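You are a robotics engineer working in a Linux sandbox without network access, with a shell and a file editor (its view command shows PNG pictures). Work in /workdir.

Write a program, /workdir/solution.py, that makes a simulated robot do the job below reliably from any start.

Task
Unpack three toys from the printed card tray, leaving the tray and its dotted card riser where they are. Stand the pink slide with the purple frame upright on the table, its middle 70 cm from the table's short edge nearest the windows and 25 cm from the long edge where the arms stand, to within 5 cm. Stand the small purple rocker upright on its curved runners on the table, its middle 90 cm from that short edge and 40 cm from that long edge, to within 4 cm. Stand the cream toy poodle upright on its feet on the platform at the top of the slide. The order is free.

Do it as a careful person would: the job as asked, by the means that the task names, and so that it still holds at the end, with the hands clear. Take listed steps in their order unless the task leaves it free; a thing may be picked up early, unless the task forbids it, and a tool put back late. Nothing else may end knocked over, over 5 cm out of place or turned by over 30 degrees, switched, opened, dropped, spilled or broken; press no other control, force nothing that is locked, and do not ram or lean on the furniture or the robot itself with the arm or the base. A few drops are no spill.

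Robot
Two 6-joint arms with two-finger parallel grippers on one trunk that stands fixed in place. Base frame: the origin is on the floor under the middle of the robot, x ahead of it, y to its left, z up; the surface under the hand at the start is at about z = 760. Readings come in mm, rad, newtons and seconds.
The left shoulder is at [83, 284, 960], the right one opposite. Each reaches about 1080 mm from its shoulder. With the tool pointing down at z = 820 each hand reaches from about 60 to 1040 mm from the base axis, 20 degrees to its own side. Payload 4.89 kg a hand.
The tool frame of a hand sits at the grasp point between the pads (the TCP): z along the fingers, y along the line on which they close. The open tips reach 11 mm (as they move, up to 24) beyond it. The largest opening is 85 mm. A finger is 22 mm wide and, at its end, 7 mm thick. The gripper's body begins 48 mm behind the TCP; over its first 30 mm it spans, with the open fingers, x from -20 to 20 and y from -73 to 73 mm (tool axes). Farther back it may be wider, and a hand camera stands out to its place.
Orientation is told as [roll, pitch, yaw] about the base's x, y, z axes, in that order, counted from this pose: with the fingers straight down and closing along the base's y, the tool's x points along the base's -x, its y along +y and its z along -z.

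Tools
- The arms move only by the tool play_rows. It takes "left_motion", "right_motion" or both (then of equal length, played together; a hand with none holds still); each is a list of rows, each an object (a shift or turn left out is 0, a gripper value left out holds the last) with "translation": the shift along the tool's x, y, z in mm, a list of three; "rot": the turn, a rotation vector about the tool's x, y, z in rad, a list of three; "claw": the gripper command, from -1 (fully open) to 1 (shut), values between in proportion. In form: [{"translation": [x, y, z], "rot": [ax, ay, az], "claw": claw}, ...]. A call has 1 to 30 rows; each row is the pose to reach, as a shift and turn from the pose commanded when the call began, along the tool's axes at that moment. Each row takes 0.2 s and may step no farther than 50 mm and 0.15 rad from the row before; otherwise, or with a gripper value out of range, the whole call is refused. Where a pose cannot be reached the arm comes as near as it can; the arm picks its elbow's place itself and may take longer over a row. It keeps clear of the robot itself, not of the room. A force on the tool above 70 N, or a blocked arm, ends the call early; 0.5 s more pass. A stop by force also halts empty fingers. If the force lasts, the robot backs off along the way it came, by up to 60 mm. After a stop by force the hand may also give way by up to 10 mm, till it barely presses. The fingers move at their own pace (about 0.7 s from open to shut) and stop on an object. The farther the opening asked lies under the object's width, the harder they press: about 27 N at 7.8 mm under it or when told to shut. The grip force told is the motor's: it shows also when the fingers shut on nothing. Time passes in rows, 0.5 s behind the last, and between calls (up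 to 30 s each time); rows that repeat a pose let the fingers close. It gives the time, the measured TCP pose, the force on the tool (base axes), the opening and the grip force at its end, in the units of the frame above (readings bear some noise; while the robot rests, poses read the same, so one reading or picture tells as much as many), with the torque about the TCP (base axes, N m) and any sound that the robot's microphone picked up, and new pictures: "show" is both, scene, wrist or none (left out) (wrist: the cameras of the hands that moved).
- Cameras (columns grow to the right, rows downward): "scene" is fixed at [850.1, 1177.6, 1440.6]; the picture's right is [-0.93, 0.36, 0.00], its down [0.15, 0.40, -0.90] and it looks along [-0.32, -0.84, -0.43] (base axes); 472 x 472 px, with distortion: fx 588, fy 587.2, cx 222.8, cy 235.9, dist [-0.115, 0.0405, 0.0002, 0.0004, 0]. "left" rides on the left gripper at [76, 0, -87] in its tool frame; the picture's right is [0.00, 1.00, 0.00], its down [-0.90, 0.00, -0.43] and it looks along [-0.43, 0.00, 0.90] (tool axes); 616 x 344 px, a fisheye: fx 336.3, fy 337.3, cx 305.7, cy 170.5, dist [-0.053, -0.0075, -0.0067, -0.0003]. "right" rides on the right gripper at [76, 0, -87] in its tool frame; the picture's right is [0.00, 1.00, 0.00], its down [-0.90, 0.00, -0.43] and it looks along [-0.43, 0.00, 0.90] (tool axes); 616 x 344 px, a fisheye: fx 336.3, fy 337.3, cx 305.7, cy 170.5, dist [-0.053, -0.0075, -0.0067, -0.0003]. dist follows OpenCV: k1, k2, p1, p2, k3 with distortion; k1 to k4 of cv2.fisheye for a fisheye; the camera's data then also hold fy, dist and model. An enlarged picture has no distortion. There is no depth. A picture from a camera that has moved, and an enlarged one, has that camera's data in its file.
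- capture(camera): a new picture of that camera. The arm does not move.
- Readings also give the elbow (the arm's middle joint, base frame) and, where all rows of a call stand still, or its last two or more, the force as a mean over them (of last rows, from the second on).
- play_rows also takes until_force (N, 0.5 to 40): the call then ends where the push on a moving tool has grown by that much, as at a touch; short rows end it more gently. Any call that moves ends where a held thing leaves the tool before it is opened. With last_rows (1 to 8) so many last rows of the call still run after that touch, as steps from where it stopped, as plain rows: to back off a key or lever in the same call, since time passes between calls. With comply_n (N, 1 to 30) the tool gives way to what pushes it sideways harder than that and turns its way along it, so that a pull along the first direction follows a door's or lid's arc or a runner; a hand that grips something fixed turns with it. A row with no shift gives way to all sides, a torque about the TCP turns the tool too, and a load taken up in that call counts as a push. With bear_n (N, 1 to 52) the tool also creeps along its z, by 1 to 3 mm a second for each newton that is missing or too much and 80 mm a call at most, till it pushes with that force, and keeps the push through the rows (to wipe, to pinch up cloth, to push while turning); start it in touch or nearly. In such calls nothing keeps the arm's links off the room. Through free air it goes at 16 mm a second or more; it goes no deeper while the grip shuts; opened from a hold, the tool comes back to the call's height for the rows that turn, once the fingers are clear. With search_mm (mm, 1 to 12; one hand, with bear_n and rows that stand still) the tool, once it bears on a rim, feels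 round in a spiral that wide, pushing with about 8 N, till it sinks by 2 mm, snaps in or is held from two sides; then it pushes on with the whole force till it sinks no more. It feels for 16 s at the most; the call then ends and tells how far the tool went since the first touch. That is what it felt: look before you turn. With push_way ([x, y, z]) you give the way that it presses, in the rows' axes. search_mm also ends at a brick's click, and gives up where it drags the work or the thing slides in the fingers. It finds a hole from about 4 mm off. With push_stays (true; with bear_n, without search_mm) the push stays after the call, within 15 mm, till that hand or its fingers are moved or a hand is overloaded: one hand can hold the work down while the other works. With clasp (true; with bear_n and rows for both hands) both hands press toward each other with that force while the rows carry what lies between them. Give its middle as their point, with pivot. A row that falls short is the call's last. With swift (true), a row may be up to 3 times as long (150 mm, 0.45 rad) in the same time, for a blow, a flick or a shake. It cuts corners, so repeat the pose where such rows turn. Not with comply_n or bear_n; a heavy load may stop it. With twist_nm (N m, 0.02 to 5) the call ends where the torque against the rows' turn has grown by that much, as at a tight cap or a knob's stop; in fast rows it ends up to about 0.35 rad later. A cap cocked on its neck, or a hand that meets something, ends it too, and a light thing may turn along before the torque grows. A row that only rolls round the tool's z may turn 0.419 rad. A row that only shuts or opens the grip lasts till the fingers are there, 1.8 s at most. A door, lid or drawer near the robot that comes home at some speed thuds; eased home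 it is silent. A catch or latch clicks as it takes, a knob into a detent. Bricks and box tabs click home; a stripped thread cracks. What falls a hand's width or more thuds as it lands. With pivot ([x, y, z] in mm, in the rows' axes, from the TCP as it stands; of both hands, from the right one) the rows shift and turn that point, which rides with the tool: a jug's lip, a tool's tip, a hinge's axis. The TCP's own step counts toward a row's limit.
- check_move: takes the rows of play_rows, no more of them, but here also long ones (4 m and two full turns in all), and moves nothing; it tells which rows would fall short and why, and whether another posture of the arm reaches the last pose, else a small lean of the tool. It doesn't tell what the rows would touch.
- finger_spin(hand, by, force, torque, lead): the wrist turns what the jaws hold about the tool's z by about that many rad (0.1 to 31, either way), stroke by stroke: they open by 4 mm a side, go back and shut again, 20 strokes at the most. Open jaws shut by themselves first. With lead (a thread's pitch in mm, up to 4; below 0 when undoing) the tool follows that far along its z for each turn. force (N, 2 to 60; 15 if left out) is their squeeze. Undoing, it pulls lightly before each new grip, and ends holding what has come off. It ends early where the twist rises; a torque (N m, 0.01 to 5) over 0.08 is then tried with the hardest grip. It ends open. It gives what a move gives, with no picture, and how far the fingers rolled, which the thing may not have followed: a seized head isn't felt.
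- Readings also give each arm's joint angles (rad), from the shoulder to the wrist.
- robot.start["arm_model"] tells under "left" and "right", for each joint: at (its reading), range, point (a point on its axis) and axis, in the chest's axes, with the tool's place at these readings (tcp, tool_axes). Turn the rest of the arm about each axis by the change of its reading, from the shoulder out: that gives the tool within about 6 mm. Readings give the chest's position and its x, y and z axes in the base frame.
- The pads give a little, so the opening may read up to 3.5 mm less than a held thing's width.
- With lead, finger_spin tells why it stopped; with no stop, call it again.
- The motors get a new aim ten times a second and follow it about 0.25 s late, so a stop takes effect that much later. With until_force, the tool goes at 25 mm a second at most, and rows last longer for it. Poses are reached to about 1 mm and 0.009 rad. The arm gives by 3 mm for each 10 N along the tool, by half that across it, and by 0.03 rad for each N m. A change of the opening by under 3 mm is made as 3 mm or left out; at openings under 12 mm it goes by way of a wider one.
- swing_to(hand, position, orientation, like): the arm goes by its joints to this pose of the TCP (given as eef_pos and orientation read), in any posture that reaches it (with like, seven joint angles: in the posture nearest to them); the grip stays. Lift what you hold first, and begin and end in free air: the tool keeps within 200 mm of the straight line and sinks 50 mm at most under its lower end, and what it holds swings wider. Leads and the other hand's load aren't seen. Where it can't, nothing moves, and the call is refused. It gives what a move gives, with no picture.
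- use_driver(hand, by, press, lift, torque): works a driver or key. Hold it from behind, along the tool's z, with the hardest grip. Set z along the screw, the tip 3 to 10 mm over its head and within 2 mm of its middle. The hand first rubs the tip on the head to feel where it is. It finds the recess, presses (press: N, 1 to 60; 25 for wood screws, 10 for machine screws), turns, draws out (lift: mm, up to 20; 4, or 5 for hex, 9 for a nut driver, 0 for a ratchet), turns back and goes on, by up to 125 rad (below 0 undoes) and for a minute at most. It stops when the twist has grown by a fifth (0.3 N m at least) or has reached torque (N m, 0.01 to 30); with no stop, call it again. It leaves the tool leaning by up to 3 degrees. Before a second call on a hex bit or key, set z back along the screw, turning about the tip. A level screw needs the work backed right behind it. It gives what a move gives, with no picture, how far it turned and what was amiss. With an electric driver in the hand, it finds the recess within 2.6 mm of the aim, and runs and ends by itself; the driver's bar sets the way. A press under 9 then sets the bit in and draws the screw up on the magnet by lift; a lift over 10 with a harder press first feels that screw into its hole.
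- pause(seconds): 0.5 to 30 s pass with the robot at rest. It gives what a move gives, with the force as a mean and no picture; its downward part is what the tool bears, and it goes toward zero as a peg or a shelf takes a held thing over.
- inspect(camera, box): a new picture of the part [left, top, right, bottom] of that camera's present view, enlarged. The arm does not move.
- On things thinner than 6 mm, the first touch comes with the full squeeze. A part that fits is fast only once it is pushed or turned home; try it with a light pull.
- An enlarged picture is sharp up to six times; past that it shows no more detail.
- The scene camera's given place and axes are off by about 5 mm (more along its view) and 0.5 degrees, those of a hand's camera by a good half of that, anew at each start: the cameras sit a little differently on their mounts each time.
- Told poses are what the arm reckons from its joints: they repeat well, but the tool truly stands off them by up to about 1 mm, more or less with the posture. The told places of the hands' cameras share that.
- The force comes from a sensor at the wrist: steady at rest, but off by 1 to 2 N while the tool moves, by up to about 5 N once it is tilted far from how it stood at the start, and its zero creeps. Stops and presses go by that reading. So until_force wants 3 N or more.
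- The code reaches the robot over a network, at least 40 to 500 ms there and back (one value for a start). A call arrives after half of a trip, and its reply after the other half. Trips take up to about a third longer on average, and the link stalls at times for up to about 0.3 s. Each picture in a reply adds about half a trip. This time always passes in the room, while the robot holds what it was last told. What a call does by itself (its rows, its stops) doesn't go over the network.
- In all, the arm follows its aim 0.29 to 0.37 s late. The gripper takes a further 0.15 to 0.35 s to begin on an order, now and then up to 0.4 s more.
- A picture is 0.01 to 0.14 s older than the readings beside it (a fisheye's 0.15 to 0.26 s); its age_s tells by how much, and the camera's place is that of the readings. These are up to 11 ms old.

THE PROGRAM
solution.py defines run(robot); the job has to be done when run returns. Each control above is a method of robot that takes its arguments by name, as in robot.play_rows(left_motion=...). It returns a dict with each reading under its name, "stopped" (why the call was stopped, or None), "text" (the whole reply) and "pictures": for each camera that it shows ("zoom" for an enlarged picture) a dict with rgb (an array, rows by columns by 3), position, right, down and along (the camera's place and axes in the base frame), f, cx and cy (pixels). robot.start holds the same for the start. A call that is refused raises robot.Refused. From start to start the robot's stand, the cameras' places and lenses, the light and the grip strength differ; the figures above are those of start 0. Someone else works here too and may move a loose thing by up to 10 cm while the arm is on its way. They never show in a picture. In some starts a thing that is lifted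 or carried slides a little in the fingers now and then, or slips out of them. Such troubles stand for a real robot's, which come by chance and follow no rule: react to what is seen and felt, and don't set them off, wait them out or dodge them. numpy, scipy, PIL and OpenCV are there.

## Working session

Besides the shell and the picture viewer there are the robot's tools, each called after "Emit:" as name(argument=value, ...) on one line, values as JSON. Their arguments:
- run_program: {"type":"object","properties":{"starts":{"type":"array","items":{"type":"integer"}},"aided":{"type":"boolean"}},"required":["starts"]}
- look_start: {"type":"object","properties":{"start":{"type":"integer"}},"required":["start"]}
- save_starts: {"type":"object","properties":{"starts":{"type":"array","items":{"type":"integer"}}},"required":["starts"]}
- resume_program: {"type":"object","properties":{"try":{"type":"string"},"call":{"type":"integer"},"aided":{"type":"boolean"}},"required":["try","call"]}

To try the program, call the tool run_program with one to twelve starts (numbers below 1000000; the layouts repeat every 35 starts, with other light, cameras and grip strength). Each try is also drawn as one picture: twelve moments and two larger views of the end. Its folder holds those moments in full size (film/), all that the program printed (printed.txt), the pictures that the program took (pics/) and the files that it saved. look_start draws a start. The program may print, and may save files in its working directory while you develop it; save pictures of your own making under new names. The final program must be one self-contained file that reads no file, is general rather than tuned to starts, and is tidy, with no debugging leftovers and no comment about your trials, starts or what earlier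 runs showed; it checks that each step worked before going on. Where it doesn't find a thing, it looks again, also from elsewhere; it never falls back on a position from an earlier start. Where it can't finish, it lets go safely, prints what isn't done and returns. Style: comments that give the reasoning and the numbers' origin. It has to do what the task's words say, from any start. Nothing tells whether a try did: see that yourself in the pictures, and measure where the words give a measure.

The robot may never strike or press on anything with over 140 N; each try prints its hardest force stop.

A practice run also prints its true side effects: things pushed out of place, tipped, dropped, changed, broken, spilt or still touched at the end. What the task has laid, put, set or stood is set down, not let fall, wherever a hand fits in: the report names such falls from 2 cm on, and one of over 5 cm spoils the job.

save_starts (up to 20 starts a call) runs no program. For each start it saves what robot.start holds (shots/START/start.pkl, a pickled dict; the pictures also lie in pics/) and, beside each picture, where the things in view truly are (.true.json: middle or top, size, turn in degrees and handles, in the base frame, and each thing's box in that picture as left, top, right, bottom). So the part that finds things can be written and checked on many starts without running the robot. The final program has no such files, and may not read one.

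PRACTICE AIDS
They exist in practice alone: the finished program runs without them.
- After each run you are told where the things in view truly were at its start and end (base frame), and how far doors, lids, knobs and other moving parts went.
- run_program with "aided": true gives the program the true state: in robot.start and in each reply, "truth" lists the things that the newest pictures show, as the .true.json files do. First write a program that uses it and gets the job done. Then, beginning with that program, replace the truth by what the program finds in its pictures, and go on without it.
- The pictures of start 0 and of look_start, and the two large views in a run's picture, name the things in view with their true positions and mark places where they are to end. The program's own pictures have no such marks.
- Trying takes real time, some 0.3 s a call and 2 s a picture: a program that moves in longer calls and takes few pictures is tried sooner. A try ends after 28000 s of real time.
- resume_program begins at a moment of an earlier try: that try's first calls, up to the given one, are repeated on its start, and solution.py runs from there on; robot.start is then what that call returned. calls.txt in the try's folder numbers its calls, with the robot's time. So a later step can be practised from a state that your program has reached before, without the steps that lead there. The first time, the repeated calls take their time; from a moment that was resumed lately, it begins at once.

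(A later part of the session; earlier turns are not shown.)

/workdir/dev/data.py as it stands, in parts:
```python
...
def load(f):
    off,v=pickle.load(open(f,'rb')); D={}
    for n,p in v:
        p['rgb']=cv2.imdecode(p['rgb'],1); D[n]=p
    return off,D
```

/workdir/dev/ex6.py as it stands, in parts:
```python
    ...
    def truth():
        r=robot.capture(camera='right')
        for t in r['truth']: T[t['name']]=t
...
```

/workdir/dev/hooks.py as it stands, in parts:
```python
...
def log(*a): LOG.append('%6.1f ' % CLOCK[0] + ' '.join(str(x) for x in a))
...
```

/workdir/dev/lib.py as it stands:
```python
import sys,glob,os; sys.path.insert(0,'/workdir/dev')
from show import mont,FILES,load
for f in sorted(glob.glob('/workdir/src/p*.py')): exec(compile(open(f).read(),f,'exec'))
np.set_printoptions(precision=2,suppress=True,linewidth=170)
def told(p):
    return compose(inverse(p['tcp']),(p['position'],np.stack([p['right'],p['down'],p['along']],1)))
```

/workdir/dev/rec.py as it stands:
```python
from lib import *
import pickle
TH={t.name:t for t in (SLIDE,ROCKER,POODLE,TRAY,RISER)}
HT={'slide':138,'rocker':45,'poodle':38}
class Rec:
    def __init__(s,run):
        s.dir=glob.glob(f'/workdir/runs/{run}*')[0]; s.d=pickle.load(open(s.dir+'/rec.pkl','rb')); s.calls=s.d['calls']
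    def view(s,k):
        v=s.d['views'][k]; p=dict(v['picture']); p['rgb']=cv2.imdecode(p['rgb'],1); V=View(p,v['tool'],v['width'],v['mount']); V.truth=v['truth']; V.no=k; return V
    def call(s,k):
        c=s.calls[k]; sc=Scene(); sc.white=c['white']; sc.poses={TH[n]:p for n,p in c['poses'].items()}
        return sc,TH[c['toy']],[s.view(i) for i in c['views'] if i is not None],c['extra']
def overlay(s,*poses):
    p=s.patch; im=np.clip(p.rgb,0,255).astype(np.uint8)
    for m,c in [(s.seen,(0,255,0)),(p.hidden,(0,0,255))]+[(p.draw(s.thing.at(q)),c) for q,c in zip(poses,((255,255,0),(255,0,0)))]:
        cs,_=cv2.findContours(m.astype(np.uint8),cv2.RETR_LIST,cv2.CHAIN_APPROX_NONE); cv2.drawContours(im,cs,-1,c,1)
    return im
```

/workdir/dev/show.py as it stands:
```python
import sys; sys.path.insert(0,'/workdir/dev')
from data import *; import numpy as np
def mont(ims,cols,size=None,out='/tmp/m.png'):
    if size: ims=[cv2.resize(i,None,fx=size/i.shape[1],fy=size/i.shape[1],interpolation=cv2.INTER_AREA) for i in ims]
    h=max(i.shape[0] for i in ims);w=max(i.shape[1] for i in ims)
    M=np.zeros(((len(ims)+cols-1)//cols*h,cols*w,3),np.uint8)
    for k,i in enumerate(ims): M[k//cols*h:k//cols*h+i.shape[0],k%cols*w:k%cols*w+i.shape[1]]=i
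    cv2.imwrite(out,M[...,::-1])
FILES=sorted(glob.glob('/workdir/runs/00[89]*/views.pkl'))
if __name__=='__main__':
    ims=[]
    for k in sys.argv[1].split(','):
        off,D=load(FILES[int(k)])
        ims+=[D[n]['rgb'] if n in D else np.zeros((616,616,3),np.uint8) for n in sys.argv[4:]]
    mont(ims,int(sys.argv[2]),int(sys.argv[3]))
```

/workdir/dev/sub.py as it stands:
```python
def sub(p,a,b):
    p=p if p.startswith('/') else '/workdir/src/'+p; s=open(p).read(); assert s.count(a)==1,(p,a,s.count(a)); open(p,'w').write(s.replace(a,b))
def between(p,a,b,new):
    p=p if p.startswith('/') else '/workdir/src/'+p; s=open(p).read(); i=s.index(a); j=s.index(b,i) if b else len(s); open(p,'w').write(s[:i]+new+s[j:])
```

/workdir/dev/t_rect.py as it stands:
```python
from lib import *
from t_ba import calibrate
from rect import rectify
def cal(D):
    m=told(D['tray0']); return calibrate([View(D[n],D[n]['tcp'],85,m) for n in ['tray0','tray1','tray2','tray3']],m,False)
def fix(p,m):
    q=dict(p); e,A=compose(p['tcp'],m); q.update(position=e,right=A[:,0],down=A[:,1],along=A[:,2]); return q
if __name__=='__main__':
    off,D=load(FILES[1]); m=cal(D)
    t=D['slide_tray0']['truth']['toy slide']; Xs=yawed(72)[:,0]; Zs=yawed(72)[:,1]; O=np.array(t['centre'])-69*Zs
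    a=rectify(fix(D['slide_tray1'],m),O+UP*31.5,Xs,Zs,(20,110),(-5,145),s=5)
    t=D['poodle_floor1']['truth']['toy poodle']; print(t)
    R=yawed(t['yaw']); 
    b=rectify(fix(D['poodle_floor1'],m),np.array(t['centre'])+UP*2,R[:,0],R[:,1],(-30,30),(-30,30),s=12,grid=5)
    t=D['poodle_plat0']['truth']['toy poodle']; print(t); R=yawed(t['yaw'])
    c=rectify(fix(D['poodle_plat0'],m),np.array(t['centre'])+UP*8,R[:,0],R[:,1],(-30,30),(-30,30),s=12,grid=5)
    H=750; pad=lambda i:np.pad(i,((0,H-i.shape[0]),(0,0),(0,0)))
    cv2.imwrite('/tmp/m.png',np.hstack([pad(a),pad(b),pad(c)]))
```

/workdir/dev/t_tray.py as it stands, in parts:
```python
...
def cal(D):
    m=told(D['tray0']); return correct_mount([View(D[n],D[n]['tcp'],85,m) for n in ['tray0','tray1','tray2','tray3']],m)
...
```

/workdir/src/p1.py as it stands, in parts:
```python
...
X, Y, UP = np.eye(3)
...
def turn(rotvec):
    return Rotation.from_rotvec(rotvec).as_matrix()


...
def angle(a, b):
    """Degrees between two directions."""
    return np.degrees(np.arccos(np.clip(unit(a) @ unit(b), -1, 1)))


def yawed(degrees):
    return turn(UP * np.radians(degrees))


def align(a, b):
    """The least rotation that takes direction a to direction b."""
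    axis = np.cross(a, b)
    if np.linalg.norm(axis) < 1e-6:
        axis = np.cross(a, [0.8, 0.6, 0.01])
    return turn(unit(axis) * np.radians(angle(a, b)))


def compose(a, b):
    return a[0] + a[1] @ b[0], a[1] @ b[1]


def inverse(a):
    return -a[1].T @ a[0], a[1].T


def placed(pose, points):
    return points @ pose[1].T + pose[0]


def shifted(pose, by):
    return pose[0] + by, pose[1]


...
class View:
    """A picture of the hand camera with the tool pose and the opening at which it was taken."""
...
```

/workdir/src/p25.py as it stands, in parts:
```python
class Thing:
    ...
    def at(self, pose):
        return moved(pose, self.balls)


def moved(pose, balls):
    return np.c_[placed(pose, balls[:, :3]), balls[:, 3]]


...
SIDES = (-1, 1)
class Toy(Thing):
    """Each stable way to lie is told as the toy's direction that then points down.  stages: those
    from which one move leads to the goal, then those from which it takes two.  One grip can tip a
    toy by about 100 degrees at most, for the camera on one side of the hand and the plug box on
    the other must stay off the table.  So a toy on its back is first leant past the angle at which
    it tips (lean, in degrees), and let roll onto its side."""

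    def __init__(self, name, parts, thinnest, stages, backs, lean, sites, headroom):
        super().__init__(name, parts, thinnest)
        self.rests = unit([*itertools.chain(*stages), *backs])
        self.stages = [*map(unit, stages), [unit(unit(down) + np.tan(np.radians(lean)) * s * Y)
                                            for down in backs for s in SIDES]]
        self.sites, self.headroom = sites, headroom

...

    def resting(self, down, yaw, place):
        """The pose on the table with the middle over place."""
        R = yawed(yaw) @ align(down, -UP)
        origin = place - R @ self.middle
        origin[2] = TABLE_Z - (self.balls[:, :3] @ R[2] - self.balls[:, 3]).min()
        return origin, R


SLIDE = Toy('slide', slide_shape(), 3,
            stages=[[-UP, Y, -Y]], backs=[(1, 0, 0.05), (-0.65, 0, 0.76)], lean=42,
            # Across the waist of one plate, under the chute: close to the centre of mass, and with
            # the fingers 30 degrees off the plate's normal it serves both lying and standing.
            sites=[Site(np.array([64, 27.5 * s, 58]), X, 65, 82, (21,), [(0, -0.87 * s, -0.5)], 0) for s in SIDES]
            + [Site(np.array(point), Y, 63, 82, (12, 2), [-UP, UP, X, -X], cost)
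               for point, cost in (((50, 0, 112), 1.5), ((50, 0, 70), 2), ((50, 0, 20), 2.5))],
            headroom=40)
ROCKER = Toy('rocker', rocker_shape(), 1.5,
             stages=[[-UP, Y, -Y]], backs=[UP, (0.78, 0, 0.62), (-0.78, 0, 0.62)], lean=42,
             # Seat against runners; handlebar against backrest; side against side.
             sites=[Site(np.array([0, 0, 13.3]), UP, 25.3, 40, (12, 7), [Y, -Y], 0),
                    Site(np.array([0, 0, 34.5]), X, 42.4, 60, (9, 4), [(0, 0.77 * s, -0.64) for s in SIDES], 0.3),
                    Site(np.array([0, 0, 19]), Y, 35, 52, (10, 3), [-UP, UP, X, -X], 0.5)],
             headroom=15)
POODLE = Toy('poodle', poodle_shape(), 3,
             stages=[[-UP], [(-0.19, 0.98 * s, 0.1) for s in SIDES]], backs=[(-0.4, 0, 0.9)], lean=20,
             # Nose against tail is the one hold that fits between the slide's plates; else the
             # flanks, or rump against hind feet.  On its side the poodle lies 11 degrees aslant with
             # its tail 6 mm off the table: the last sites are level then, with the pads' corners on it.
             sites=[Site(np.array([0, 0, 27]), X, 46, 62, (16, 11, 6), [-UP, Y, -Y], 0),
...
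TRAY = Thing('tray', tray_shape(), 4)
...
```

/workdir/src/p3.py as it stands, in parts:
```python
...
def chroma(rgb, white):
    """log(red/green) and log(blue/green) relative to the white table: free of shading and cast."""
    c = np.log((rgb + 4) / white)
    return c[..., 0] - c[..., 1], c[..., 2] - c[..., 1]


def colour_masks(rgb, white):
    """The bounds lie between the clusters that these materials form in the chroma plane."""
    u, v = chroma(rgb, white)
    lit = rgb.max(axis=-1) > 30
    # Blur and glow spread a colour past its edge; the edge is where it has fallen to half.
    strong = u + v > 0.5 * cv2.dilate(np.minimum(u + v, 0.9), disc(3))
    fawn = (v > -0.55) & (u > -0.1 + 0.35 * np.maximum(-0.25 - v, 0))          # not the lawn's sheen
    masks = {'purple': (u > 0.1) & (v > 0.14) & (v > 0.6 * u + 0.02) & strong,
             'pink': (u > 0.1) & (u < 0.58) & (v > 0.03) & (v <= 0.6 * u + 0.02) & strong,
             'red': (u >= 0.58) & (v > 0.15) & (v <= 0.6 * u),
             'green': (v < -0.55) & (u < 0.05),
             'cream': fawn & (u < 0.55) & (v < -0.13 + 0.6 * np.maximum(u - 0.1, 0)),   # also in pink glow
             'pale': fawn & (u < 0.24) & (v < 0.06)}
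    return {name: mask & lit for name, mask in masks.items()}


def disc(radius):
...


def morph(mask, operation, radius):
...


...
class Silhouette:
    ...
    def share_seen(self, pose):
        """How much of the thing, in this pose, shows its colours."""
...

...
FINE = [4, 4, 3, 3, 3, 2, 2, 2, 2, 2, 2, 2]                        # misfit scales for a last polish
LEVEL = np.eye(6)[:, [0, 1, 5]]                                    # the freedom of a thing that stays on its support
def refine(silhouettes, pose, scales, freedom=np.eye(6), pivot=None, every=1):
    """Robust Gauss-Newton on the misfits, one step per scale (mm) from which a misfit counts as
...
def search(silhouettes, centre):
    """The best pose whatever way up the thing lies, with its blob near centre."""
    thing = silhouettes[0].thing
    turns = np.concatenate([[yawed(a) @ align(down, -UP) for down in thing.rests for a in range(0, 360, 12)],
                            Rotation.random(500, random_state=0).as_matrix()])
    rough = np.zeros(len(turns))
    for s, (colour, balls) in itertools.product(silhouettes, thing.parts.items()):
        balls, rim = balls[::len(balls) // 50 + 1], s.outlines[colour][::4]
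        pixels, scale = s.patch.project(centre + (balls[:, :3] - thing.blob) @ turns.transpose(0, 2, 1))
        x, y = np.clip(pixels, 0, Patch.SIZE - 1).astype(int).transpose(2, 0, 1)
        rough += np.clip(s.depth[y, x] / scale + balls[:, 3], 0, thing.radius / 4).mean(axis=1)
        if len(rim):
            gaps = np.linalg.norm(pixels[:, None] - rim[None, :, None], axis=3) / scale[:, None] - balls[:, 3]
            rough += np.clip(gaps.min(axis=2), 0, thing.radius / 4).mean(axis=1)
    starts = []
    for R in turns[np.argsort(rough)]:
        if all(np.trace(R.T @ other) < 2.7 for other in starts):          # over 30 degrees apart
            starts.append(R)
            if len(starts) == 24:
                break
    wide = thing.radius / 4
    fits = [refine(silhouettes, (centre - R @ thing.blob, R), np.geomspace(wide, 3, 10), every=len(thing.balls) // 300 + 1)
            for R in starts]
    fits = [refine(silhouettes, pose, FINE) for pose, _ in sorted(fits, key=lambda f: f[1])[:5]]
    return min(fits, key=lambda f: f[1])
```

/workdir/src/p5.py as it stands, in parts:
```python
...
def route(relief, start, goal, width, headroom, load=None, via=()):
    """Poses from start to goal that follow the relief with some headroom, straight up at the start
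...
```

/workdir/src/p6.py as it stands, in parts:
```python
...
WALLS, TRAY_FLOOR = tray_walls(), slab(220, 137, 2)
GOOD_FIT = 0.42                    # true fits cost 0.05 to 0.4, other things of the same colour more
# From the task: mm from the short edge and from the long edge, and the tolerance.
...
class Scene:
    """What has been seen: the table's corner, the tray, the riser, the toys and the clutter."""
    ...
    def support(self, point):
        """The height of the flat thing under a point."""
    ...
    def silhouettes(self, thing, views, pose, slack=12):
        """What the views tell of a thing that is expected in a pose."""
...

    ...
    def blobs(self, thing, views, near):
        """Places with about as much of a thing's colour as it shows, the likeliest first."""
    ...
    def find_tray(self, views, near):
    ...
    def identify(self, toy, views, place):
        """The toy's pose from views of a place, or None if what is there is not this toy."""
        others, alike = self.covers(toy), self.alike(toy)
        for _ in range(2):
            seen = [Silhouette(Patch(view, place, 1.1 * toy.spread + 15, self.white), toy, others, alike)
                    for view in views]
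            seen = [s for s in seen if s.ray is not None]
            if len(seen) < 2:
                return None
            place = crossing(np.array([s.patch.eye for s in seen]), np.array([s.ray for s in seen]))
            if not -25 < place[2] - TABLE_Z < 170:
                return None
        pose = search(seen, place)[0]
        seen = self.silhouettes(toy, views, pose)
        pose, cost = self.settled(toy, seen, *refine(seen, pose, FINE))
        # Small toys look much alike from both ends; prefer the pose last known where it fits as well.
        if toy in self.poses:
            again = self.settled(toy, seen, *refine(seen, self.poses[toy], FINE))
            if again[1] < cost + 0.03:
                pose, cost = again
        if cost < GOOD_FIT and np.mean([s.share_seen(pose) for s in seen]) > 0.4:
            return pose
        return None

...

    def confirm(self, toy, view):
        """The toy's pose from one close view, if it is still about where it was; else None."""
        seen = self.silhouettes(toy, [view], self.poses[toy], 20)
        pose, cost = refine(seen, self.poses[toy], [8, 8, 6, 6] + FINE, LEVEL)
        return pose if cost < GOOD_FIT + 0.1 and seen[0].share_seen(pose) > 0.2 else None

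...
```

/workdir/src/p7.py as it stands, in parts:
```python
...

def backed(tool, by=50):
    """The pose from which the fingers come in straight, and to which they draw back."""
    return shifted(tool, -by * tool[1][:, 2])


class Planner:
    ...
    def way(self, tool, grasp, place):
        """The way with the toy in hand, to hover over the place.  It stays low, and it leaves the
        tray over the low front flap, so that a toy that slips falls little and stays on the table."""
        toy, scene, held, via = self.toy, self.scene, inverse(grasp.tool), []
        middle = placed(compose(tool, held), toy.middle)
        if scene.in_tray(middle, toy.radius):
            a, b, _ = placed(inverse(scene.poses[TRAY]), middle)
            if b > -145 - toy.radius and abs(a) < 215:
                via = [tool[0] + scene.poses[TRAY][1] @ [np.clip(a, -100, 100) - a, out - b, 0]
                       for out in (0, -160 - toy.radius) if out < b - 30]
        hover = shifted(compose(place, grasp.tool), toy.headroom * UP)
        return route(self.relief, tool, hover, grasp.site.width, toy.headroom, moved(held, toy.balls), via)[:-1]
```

View /tmp/m.png

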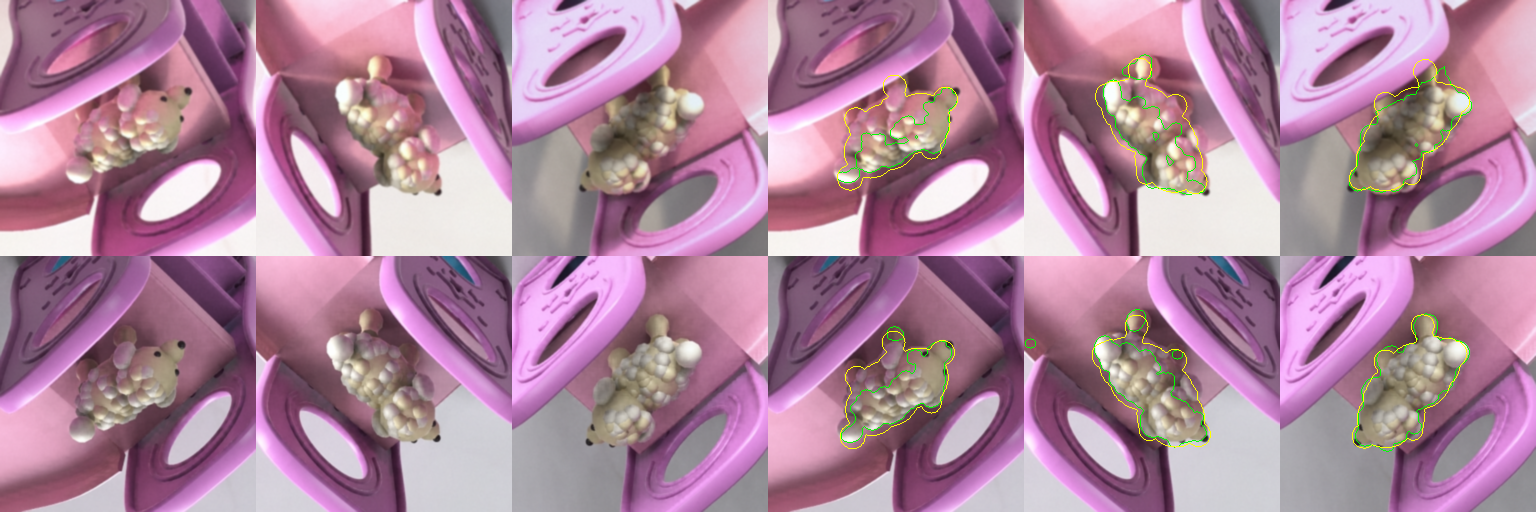

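```bash
cd /workdir/dev; cat > t_a.py <<'E'
from rec import *
for run,ks in (('012_start4',(40,43)),('012_start1',(35,38)),('012_start5',(35,38))):
  R=Rec(run)
  for k in ks:
    sc,toy,V,ex=R.call(k)
    pose=sc.identify(toy,V,ex[0]); seen=sc.silhouettes(toy,V,pose)
    c=refine(seen,pose,[])[1]; mid=placed(pose,toy.middle)
    alt=[]
    for d in toy.rests[1:]:
        fits=[]
        for yaw in range(0,360,30):
            Rr=yawed(yaw)@align(d,-UP); fits.append(refine(seen,(mid-Rr@toy.middle,Rr),[6]*5+FINE))
        fits=[f for f in fits if angle(f[0][1][:,2],UP)>40]
        alt.append(min([f[1] for f in fits]+[9]))
    print(run,k,'cost %.2f'%c,'share',np.array([s.share_seen(pose) for s in seen]),'lying',np.array(alt))
for run in ('012_start4','012_start1','012_start5'):
    os.system(f'grep -h "confirm" /workdir/runs/{run}/log.txt | cut -c1-60')
E
python3 t_a.py
```

```text
  93.8  confirm @4 slide c0.16 [441 148 794] y75 t89 | err [
 146.4  confirm @11 slide c0.47 [ 499 -256  792] y-3 t89 | e
 234.6  confirm @19 rocker c0.12 [310 121 810] y73 t89 | err
 298.4  confirm @25 rocker c0.09 [648  44 778] y83 t89 | err
 378.3  confirm @33 poodle c0.08 [328 187 811] y99 t0 | err 
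 398.0  confirm @39 slide c0.20 [ 547 -203  829] y28 t0 | er
 105.6  confirm @4 slide c0.16 [390  97 794] y74 t89 | err [
 206.8  confirm @14 rocker c0.10 [260  69 810] y74 t89 | err
 274.2  confirm @20 rocker c0.13 [644 -41 778] y46 t90 | err
 364.1  confirm @28 poodle c0.08 [277 136 811] y100 t0 | err
 386.4  confirm @34 slide c0.10 [ 498 -252  829] y44 t0 | er
 106.5  confirm @4 slide c0.19 [390 148 794] y74 t89 | err [
 208.4  confirm @14 rocker c0.11 [261 120 810] y73 t90 | err
 276.3  confirm @20 rocker c0.13 [644   1 778] y45 t89 | err
 355.7  confirm @28 poodle c0.12 [278 187 811] y100 t0 | err
 377.6  confirm @34 slide c0.12 [ 496 -203  829] y44 t0 | er
012_start4 40 cost 0.39 share [0.51 0.62 0.86] lying [0.43 0.41 0.44]
012_start4 43 cost 0.38 share [0.5  0.63 0.83] lying [0.43 0.4  0.4 ]
012_start1 35 cost 0.30 share [0.64 0.71 0.91] lying [0.38 0.4  0.38]
012_start1 38 cost 0.30 share [0.62 0.7  0.93] lying [0.39 0.41 0.4 ]
012_start5 35 cost 0.22 share [0.79 0.79 0.96] lying [0.35 0.35 0.36]
012_start5 38 cost 0.23 share [0.77 0.81 0.95] lying [0.31 0.38 0.31]
```

```bash
cd /workdir/dev; cat > t_a.py <<'E'
from rec import *
import matplotlib; matplotlib.use('Agg')
E
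python3 t_a.py 2>&1 | tail -1; cat > t_a.py <<'E'
from rec import *
ims=[]
for run,k in (('012_start4',43),('012_start1',38)):
    sc,toy,V,ex=Rec(run).call(k)
    pose=sc.poses[toy]
    for s in sc.silhouettes(toy,V,pose,12)[:2]:
        p=s.patch; u,v=chroma(p.rgb,sc.white)
        g=lambda a,lo,hi: cv2.applyColorMap(np.clip((a-lo)/(hi-lo)*255,0,255).astype(np.uint8),cv2.COLORMAP_JET)[...,::-1].copy()
        shade=np.log(p.rgb.sum(axis=2)+30)
        tex=np.abs(cv2.GaussianBlur(shade,(0,0),.3*p.scale)-cv2.GaussianBlur(shade,(0,0),1.2*p.scale))
        ims+=[g(u,-.1,.8),g(v,-.4,.6),g(cv2.GaussianBlur(tex,(0,0),p.scale),0,.06)]
mont(ims,6,256)
E
python3 t_a.py
```

```text
ModuleNotFoundError: No module named 'matplotlib'
```

View /tmp/m.png

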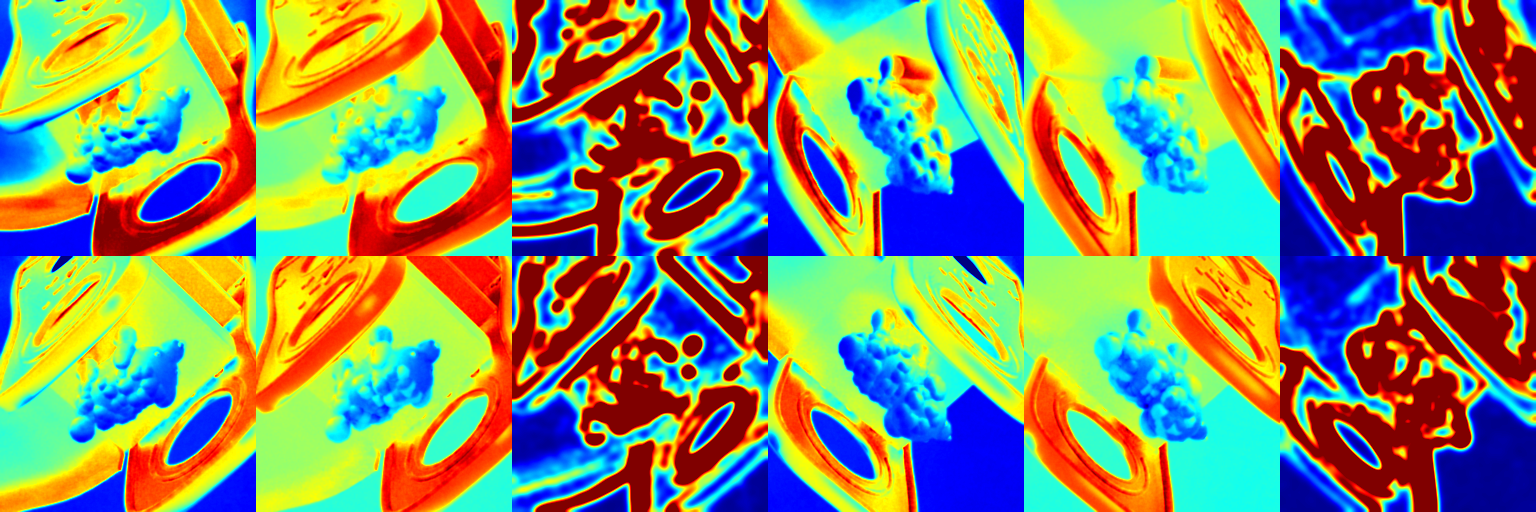

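```bash
cd /workdir/dev; cat t_fl.py | head -40; cat data.py; cat > t_a.py <<'E'
import lib
from rec import *
import sys
G=lib.__dict__
VAR=[0]
def fleece2(rgb, masks, scale):
    white=WH[0]; u,v=chroma(rgb,white)
    shade = cv2.GaussianBlur(np.log(rgb.sum(axis=2) + 30), (0, 0), 0.3 * scale)
    spots = cv2.morphologyEx(shade, cv2.MORPH_TOPHAT, disc(4.5 * scale)) > 0.05
    body = morph(masks['cream'], cv2.MORPH_OPEN, 1.2 * scale)
    pale = masks['pale'] | masks['cream']
    if VAR[0]:
        tint=cv2.GaussianBlur((u+v).astype(np.float32),(0,0),.3*scale)
        tinted=(u>0.1)&(v<0.6*u+.02)&(tint<VAR[0])
        pale=pale|tinted
    whole = morph(body | (spots & pale & morph(body, cv2.MORPH_DILATE, 9 * scale)), cv2.MORPH_CLOSE, 2.2 * scale)
    whole = morph(whole & pale, cv2.MORPH_OPEN, 1.5 * scale)
    labels = cv2.connectedComponents(whole.astype(np.uint8))[1]
    return whole & np.isin(labels, labels[body])
WH=[0]; G['fleece']=fleece2
ims=[]
for run,ks in (('012_start4',(43,32)),('012_start1',(38,)),('012_start5',(38,))):
  R=Rec(run)
  for k in ks:
    sc,toy,V,ex=R.call(k); WH[0]=sc.white; VAR[0]=0
    pose=sc.identify(toy,V,ex[0])
    for var in (0,.4,.5,.6):
        VAR[0]=var
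        seen=sc.silhouettes(toy,V,pose)
        c=refine(seen,pose,FINE)[1]; mid=placed(pose,toy.middle)
        alt=[]
        for d in toy.rests[1:]:
            fits=[]
            for yaw in range(0,360,30):
                Rr=yawed(yaw)@align(d,-UP); fits.append(refine(seen,(mid-Rr@toy.middle,Rr),[6]*5+FINE))
            alt.append(min([f[1] for f in fits if angle(f[0][1][:,2],UP)>40]+[9]))
        print(run,k,var,'cost %.2f'%c,'share',np.array([s.share_seen(pose) for s in seen]),'lying %.2f'%min(alt))
        if var in(.5,.6) and k!=32: ims+=[overlay(s,pose) for s in seen]
mont(ims,6,220)
E
python3 t_a.py
```

```text
from rec import *
import lib, sys
from poses import white,truepose
from t_tray import cal
def fleece2(rgb, masks, scale):
    shade = cv2.GaussianBlur(np.log(rgb.sum(axis=2) + 30), (0, 0), 0.3 * scale)
    bumps = cv2.morphologyEx(shade, cv2.MORPH_TOPHAT, disc(4.5 * scale)) > 0.05
    body = morph(masks['cream'], cv2.MORPH_OPEN, 1.2 * scale)
    pale = masks['pale'] | masks['cream']
    whole = morph(body | (bumps & pale & morph(body, cv2.MORPH_DILATE, 9 * scale)), cv2.MORPH_CLOSE, 2.5 * scale)
    whole = morph(whole & pale, cv2.MORPH_OPEN, 1.5 * scale)
    labels = cv2.connectedComponents(whole.astype(np.uint8))[1]
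    return whole & np.isin(labels, labels[body])
items=[]
R=Rec('011_start0')
for k in (25,31,42,27,48):
    sc,toy,V,ex=R.call(k); items.append((V[0],np.array(V[0].truth['toy poodle']['centre']),sc.white))
for f,names in ((1,'poodle_plat0 poodle_floor0'),(2,'poodle_lift poodle_floor1 poodle_plat1'),(3,'poodle_over poodle_floor0 poodle_tray0'),(4,'poodle_lift poodle_floor0'),(5,'poodle_lift poodle_floor0 poodle_plat0'),(6,'poodle_lift poodle_floor0 poodle_plat0')):
    if f>=len(FILES): continue
    off,D=load(FILES[f]); m=cal(D); w=white(D)
    for n in names.split():
        if n in D and 'toy poodle' in D[n]['truth']: p=D[n]; items.append((View(p,p['tcp'],p['width'],m),np.array(p['truth']['toy poodle']['centre']),w))
ims=[]
for v,c,w in items:
    p=Patch(v,c,48,w); im=np.clip(p.rgb,0,255).astype(np.uint8)
    for m,col in ((p.masks['fleece'],(255,0,0)),(fleece2(p.rgb,p.masks,p.scale),(0,255,0))):
        cs,_=cv2.findContours(m.astype(np.uint8),cv2.RETR_LIST,cv2.CHAIN_APPROX_NONE); cv2.drawContours(im,cs,-1,col,1)
    ims.append(im)
mont(ims,5,256)
import pickle,cv2,glob
def load(f):
    off,v=pickle.load(open(f,'rb')); D={}
    for n,p in v:
        p['rgb']=cv2.imdecode(p['rgb'],1); D[n]=p
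    return off,D
012_start4 43 0 cost 0.37 share [0.5  0.63 0.83] lying 0.40
012_start4 43 0.4 cost 0.30 share [0.6  0.72 0.87] lying 0.35
012_start4 43 0.5 cost 0.29 share [0.66 0.79 0.88] lying 0.33
012_start4 43 0.6 cost 0.31 share [0.8  0.9  0.89] lying 0.31
012_start4 32 0 cost 0.07 share [0.97 0.97 0.97] lying 0.21
012_start4 32 0.4 cost 0.10 share [0.98 0.99 0.97] lying 0.23
012_start4 32 0.5 cost 0.17 share [0.98 0.99 0.97] lying 0.27
012_start4 32 0.6 cost 0.17 share [0.99 0.99 0.97] lying 0.25
012_start1 38 0 cost 0.30 share [0.62 0.7  0.93] lying 0.39
012_start1 38 0.4 cost 0.21 share [0.73 0.84 0.96] lying 0.33
012_start1 38 0.5 cost 0.19 share [0.83 0.9  0.97] lying 0.28
012_start1 38 0.6 cost 0.20 share [0.94 0.95 0.98] lying 0.29
012_start5 38 0 cost 0.21 share [0.77 0.81 0.95] lying 0.31
012_start5 38 0.4 cost 0.13 share [0.9  0.92 0.96] lying 0.22
012_start5 38 0.5 cost 0.11 share [0.96 0.96 0.97] lying 0.21
012_start5 38 0.6 cost 0.21 share [0.99 0.98 0.97] lying 0.27
```

View /tmp/m.png

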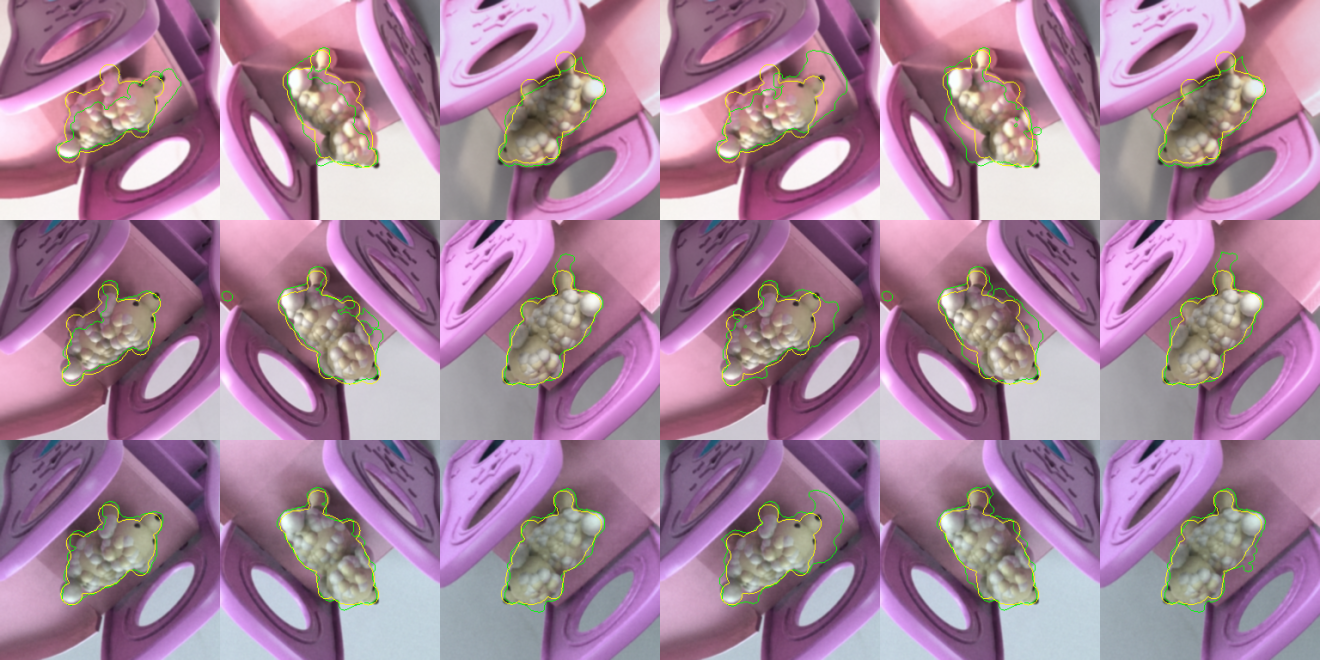

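```bash
cd /workdir/dev; cat t_id.py; python3 - <<'E'
from sub import *
sub('p3.py',"""             'pale': fawn & (u < 0.24) & (v < 0.06)}""","""             'pale': fawn & (u < 0.24) & (v < 0.06) | (u > 0.1) & (v < 0.6 * u) & (u + v < 0.42)}""")
sub('p3.py','''"""The best pose whatever way up the thing lies, with its blob near centre."""''','''"""The three best poses whatever way up the thing lies, with its blob near centre."""''')
sub('p3.py',"""    return min(fits, key=lambda f: f[1])
""","""    return [pose for pose, _ in sorted(fits, key=lambda f: f[1])[:3]]
""")
between('p6.py',"        pose = search(seen, place)[0]","    def confirm(",'''        poses = search(seen, place)
        seen = self.silhouettes(toy, views, poses[0])
        fits = [self.settled(toy, seen, pose) for pose in poses]
        # Small toys look much alike from both ends; prefer the pose last known where it fits as well.
        if toy in self.poses:
            pose, cost = self.settled(toy, seen, self.poses[toy])
            fits.append((pose, cost - 0.03))
        pose, cost = min(fits, key=lambda f: f[1])
        if cost < GOOD_FIT and np.mean([s.share_seen(pose) for s in seen]) > 0.4:
            return pose
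        return None

    def settled(self, toy, seen, pose):
        """A toy close to one of its rests on a flat thing is in that rest: put it there exactly.
        Any other pose needs something to lean on, so it has to fit clearly better."""
        pose, cost = refine(seen, pose, FINE)
        middle, fits = placed(pose, toy.middle), [(pose, cost + 0.08)]
        down = pose[1] @ max(toy.rests, key=lambda d: -pose[1][2] @ d)
        R = align(down, -UP) @ pose[1]
        level = middle - R @ toy.middle, R
        balls = toy.at(level)
        gap = (balls[:, 2] - balls[:, 3]).min() - self.support(middle)
        if angle(down, -UP) < 16 and abs(gap) < 10:
            fits.append(refine(seen, shifted(level, -gap * UP), FINE, LEVEL))
        return min(fits, key=lambda f: f[1])

''')
sub('p6.py',"GOOD_FIT = 0.42                    # true fits cost 0.05 to 0.4, other things of the same colour more","GOOD_FIT = 0.48                    # true fits cost 0.05 to 0.4, other things of the same colour over 0.5")
sub('p6.py',"cost < GOOD_FIT + 0.1 and seen[0]","cost < GOOD_FIT + 0.08 and seen[0]")
# swing envelope
sub('p25.py','''    it tips (lean, in degrees), and let roll onto its side."""''','''    it tips (lean, in degrees), and let roll onto its side.  sway: the degrees by which it may swing
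    between the pads before its centre of mass hangs under them."""''')
sub('p25.py',"stages, backs, lean, sites, headroom):","stages, backs, lean, sites, sway=0):")
sub('p25.py',"self.sites, self.headroom = sites, headroom","self.sites, self.sway = sites, sway")
sub('p25.py',"            headroom=40)","            sway=55)")
sub('p25.py',"""[-UP, UP, X, -X], 0.5)],
             headroom=15)""","""[-UP, UP, X, -X], 0.5)])""")
sub('p25.py',"""                for s in SIDES],
             headroom=15)""","""                for s in SIDES])""")
sub('p25.py','''    def resting(self''','''    def swept(self, grasp):
        """Balls, in the tool's frame, of all the room that the toy may take up in this grasp."""
        held = inverse(grasp.tool)
        balls, pivot = self.at(held), placed(held, grasp.site.point)
        swings = (turn(Y * np.radians(a)) for a in np.unique(np.linspace(-self.sway, self.sway, 7)))
        return np.vstack([moved((pivot - R @ pivot, R), balls) for R in swings])

    def resting(self''')
sub('p7.py',"""        hover = shifted(compose(place, grasp.tool), toy.headroom * UP)
        return route(self.relief, tool, hover, grasp.site.width, toy.headroom, moved(held, toy.balls), via)[:-1]""",
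"""        hover = shifted(compose(place, grasp.tool), HEADROOM * UP)
        return route(self.relief, tool, hover, grasp.site.width, HEADROOM, toy.swept(grasp), via)[:-1]""")
sub('p7.py',"def backed(tool","""HEADROOM = 15                      # under a carried toy: room for it to slide by a third of a pad's length


def backed(tool""")
E
python3 t_id.py 2>&1 | tail -70 | cut -c1-150
```

```text
from lib import *
from poses import white,truepose,HT
from t_tray import cal,overlay
import time
_ref=refine; last={}
def refine(*a,**k):
    r=_ref(*a,**k); last['c']=r[1]; return r
import lib; lib.refine=refine
TOY={'slide':SLIDE,'rocker':ROCKER,'poodle':POODLE}
def rep(toy,pose,t):
    if pose is None: return 'NONE c%.2f'%last['c']
    R=pose[1]; return '%s t%.0f/%d y%+.0f c%.2f'%((placed(pose,UP*HT[toy.name]/2)-t['centre']).round().astype(int),angle(R[:,2],UP),t['tilt'],(np.degrees(np.arctan2(R[1,0],R[0,0]))-t['yaw']+90)%180-90,last['c'])
for f in FILES[1:]:
    off,D=load(f); m=cal(D); sc=Scene(); sc.white=white(D); V={n:View(p,p['tcp'],p['width'],m) for n,p in D.items()}; t0=time.time()
    sc.corner=(off+[250,-900,760],np.eye(3))
    tv=[V[f'tray{k}'] for k in range(4)]
    print(f[18:25],sc.find_tray([V['survey3'],V['tray1']],np.array([400,200,0])),(sc.poses[TRAY][0]-off-[377,253,760]).round(),end=' ')
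    for toy in TOY.values():
        pl=sc.blobs(toy,[V['survey3'],V['tray0']],sc.poses[TRAY][0])
        for k,p in enumerate(pl[:4]):
            pose=sc.identify(toy,tv,p)
            if pose is not None: sc.poses[toy]=pose; break
            print('rej%.2f'%last['c'],end=' ')
        print(pose is not None,end=' ')
    print('%.0fs'%(time.time()-t0))
    for n in D:
        toy=TOY.get(n.split('_')[0].rstrip('2')); 
        if toy is None: continue
        t=D[n]['truth'].get('toy '+toy.name)
        if not t: continue
        if n.endswith('_pre'):
            p=sc.confirm(toy,V[n]) if toy in sc.poses else None; print('  ',n[:-4],rep(toy,p,t).replace(' t90/90','').replace(' t90/89','').replace(' t0/0',''),end='')
            held=compose(inverse(shifted(V[n].tool,V[n].tool[1][:,2]*50)),sc.poses[toy]) if toy in sc.poses else None
            site=toy.sites[1 if n=='rocker2_pre' else 0]
        elif n[-4:] in('lift','over') and held is not None and D[n]['width']>5:
            h=sc.in_hand(toy,V[n],held,site); print(' |','=' if h is held else rep(toy,compose(V[n].tool,h),t)[:-10],end=''); held=h
        elif n.endswith('0') and 'tray' not in n:
            sc.poses.pop(toy,None); p=sc.identify(toy,[V[n],V[n[:-1]+'1']],np.array(t['centre'])+[5,-5,5]); print(' |',rep(toy,p,t))
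            if p is not None: sc.poses[toy]=p
    print()
start11 True [-1. -1.  0.] True True True 4s
   slide [1 1 0] y+3 c0.21 | = | = | [2 1 0] t0/0 y+1 c0.27
   rocker [-1  0  1] y+1 c0.10 | = | = | [ 0 -1  1] t90/89 y-1 c0.15
   rocker2 [0 1 1] y+2 c0.15 | = | = | [ 1 -1 -1] t0/4 y+1 c0.09
   poodle [ 0 -1  0] y-4 c0.38 | = | = | [0 0 1] t0/0 y+0 c0.10
   poodle2 [0 0 1] y+1 c0.07 | = | = | [1 0 1] t96/96 y+0 c0.13

start13 True [-1. -1.  0.] True True rej0.48 True 5s
   slide [ 2 -1  0] y+2 c0.20 | = | = | [-1  1  0] t0/0 y-1 c0.20
   rocker [-1 -1  1] y+0 c0.07 | = | = | [ 0 -1  1] t90/89 y-1 c0.15
   rocker2 [0 0 1] y+2 c0.14 | = | = | [ 0  0 -1] t0/4 y+0 c0.09
   poodle [ 0 -1  0] y-2 c0.36 | = | = | [ 0 -1  1] t0/0 y+0 c0.21
   poodle2 [-1 -1  1] y+1 c0.05 | = | = | [ 0 -1  1] t96/96 y+1 c0.18

start2/ True [-0. -2.  0.] True True rej0.48 True 5s
   slide [1 0 0] y+1 c0.20 | = | = | [2 1 0] t0/0 y+1 c0.37
   rocker [-1 -1  1] y+1 c0.08 | = | = | [ 0 -1  1] t90/89 y-0 c0.15
   rocker2 [-1  1  1] y+1 c0.14 | = | = | [-1 -1 -1] t0/4 y-1 c0.13
   poodle [ 1 -1  0] y+3 c0.39 | = | = | [0 0 1] t0/0 y-0 c0.07
   poodle2 [ 0 -1  1] y+0 c0.05 | = | = | [0 0 1] t96/96 y+1 c0.15

start4/ True [ 0. -2.  0.] True True True 4s
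   slide [2 0 0] y+2 c0.16 | = | [ 1 -2  1] t60/57 | [0 0 1] t90/90 y+1 c0.25
   rocker [1 0 1] y-0 c0.08 | = | = | [0 0 1] t90/89 y-0 c0.16
   rocker2 [-1  3  1] y+2 c0.12 | = | = | [-1  0 -1] t0/4 y+1 c0.13
   poodle [0 0 0] y+1 c0.28 | = | = | [0 1 0] t96/96 y+0 c0.09

start5/ True [ 1. -1.  0.] True True True 4s
   slide [2 0 0] y+2 c0.18 | [-9  4  7] t119/131 | = | [0 0 0] t90/90 y+0 c0.20
   rocker [ 0 -1  1] y-0 c0.08 | = | = | [ 1 -1  1] t90/89 y-0 c0.15
   rocker2 [0 2 1] y+3 c0.15 | = | = | [ 1 -1 -1] t0/4 y+0 c0.09
   poodle [ 1 -1  0] y-3 c0.39 | = | = | [ 2 -1  1] t96/96 y+1 c0.59

start7/ True [-0. -0.  0.] True True rej0.47 True 5s
   slide [2 1 0] y+2 c0.18 | = | = | [-2  0  0] t0/0 y-0 c0.18
   rocker [0 0 1] y+0 c0.09 | = | = | [0 1 1] t90/89 y+0 c0.16
   rocker2 [0 6 1] y+5 c0.19 | = | = | [-1  0 -1] t0/4 y+0 c0.09
   poodle [-1  0  0] y+0 c0.33 | = | = | [0 1 1] t0/0 y+1 c0.10
   poodle2 [-1  1  1] y+2 c0.10 | = | = | [0 1 1] t96/96 y+1 c0.47
```

```bash
cd /workdir/dev; cat > t_fp.py <<'E'
from rec import *
import lib
from poses import white
from t_tray import cal
F=[]; _s=Scene.settled
def settled(self,toy,seen,pose):
    r=_s(self,toy,seen,pose); F.append((r[1],np.mean([s.share_seen(r[0]) for s in seen]),placed(r[0],toy.middle))); return r
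Scene.settled=settled
def trial(sc,toy,V,p,t):
    F.clear(); sc.identify(toy,V,p)
    if not F: return '-'
    c,sh,m=min(F,key=lambda f:f[0]); return '%s%.2f/%.2f'%('T' if np.linalg.norm(m-t)<12 else 'f',c,sh)
for f in FILES[1:]:
    off,D=load(f); m=cal(D); sc=Scene(); sc.white=white(D); V={n:View(p,p['tcp'],p['width'],m) for n,p in D.items()}
    sc.corner=(off+[250,-900,760],np.eye(3)); tv=[V[f'tray{k}'] for k in range(4)]
    sc.find_tray([V['survey3'],V['tray1']],np.array([400,200,0])); print(f[18:25],end=' ')
    for toy in (SLIDE,ROCKER,POODLE):
        t=np.array(D['tray0']['truth']['toy '+toy.name]['centre']); print(toy.name,end=' ')
        for p in sc.blobs(toy,[V['survey3'],V['tray0']],sc.poses[TRAY][0])[:5]: print(trial(sc,toy,tv,p,t),end=' ')
        sc.poses[toy]=sc.identify(toy,tv,t)
    print()
    for n in D:
        toy=TH.get(n.split('_')[0].rstrip('2'))
        if toy and n.endswith('0') and 'tray' not in n and 'toy '+toy.name in D[n]['truth']:
            t=np.array(D[n]['truth']['toy '+toy.name]['centre']); sc.poses.pop(toy,None); print(' ',n[:-1],trial(sc,toy,[V[n],V[n[:-1]+'1']],t,t),end=''); p=sc.identify(toy,[V[n],V[n[:-1]+'1']],t)
            if p is not None: sc.poses[toy]=p
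    print()
for run in ('012_start4','012_start1','012_start5'):
    R=Rec(run); print(run,end=' ')
    for k,c in enumerate(R.calls):
        if c['kind']=='identify':
            sc,toy,V,ex=R.call(k); print(toy.name[0],trial(sc,toy,V,ex[0],np.array(V[-1].truth['toy '+toy.name]['centre'])),end=' ')
    print()
E
python3 t_fp.py
```

```text
start11 slide T0.14/0.95 - - rocker T0.12/0.96 - - poodle T0.13/0.99 f0.55/0.34 f0.52/0.78 f0.15/0.21 - 
  slide_table T0.28/0.54  rocker_side T0.15/0.88  rocker_table T0.11/0.88  poodle_plat T0.10/0.94  poodle_floor T0.13/0.99
start13 slide T0.14/0.92 T0.13/0.92 rocker T0.12/0.94 - poodle f0.54/0.35 T0.08/0.98 f0.52/0.64 f0.16/0.37 f0.50/0.17 
  slide_table T0.20/0.90  rocker_side T0.12/0.91  rocker_table T0.11/0.90  poodle_plat T0.12/0.96  poodle_floor T0.11/0.98
start2/ slide T0.11/0.93 - rocker T0.10/0.95 - - poodle f0.55/0.36 T0.08/0.99 f0.35/0.76 f0.19/0.01 f0.19/0.36 
  slide_table T0.37/0.49  rocker_side T0.12/0.87  rocker_table T0.13/0.82  poodle_plat T0.07/0.95  poodle_floor T0.14/0.98
start4/ slide T0.14/0.93 f1.27/0.10 - rocker T0.15/0.97 - - poodle T0.14/0.98 f0.55/0.36 f0.60/0.71 f1.15/0.10 f0.50/0.27 
  slide_table T0.24/0.92  rocker_side T0.14/0.84  rocker_table T0.12/0.78  poodle_plat T0.07/0.79
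start5/ slide T0.12/0.93 T0.11/0.93 - rocker T0.14/0.97 - - poodle T0.14/0.99 f0.56/0.34 f0.38/0.79 f0.61/0.18 f0.39/0.80 
  slide_table T0.21/0.96  rocker_side T0.14/0.90  rocker_table T0.08/0.91  poodle_plat T0.40/0.98
start7/ slide T0.12/0.91 - rocker T0.10/0.96 - poodle f0.55/0.34 T0.12/0.98 f0.51/0.78 f0.77/0.20 f0.37/0.14 
  slide_table T0.18/0.87  rocker_side T0.11/0.91  rocker_table T0.09/0.89  poodle_plat T0.10/0.94  poodle_floor T0.42/0.91
012_start4 Traceback (most recent call last):
  File "/workdir/dev/t_fp.py", line 32, in <module>
    sc,toy,V,ex=R.call(k); print(toy.name[0],trial(sc,toy,V,ex[0],np.array(V[-1].truth['toy '+toy.name]['centre'])),end=' ')
                                                                           ~^^^^
IndexError: list index out of range
```

```bash
cd /workdir/dev; cat > t_a.py <<'E'
from rec import *
import lib
from poses import white
from t_tray import cal
F=[]; _s=Scene.settled
def settled(self,toy,seen,pose):
    r=_s(self,toy,seen,pose); F.append((r[1],np.mean([s.share_seen(r[0]) for s in seen]),r[0],seen)); return r
Scene.settled=settled
ims=[]
for f in FILES[1:]:
    if not any(s in f for s in ('start2/','start5/','start11')): continue
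    off,D=load(f); m=cal(D); sc=Scene(); sc.white=white(D); V={n:View(p,p['tcp'],p['width'],m) for n,p in D.items()}
    sc.corner=(off+[250,-900,760],np.eye(3)); tv=[V[f'tray{k}'] for k in range(4)]
    sc.find_tray([V['survey3'],V['tray1']],np.array([400,200,0]))
    for toy in (SLIDE,ROCKER): sc.poses[toy]=sc.identify(toy,tv,np.array(D['tray0']['truth']['toy '+toy.name]['centre']))
    toy=POODLE
    for p in sc.blobs(toy,[V['survey3'],V['tray0']],sc.poses[TRAY][0])[:5]:
        F.clear(); sc.identify(toy,tv,p)
        if F:
            c,sh,pose,seen=min(F,key=lambda f:f[0])
            if c>.2 and sh>.5: print(f[18:25],c,placed(inverse(sc.poses[TRAY]),placed(pose,toy.middle))); ims+=[overlay(s,pose) for s in seen]
    if 'start5' in f:
        t=np.array(D['poodle_plat0']['truth']['toy poodle']['centre']); sc.poses[SLIDE]=sc.identify(SLIDE,[V['slide_table0'],V['slide_table1']],np.array(D['slide_table0']['truth']['toy slide']['centre']))
        F.clear(); sc.identify(toy,[V['poodle_plat0'],V['poodle_plat1']],t); c,sh,pose,seen=min(F,key=lambda f:f[0]); ex=[overlay(s,pose) for s in seen]
mont(ims+ex,8,190)
E
python3 t_a.py
```

```text
start11 0.5215344840988092 [177.21 -62.15   4.96]
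start2/ 0.3462213099530245 [179.88 -62.22   0.77]
start5/ 0.3773779012061044 [177.64 -62.18   1.69]
start5/ 0.38738103922246914 [178.54 -62.24   0.71]
```

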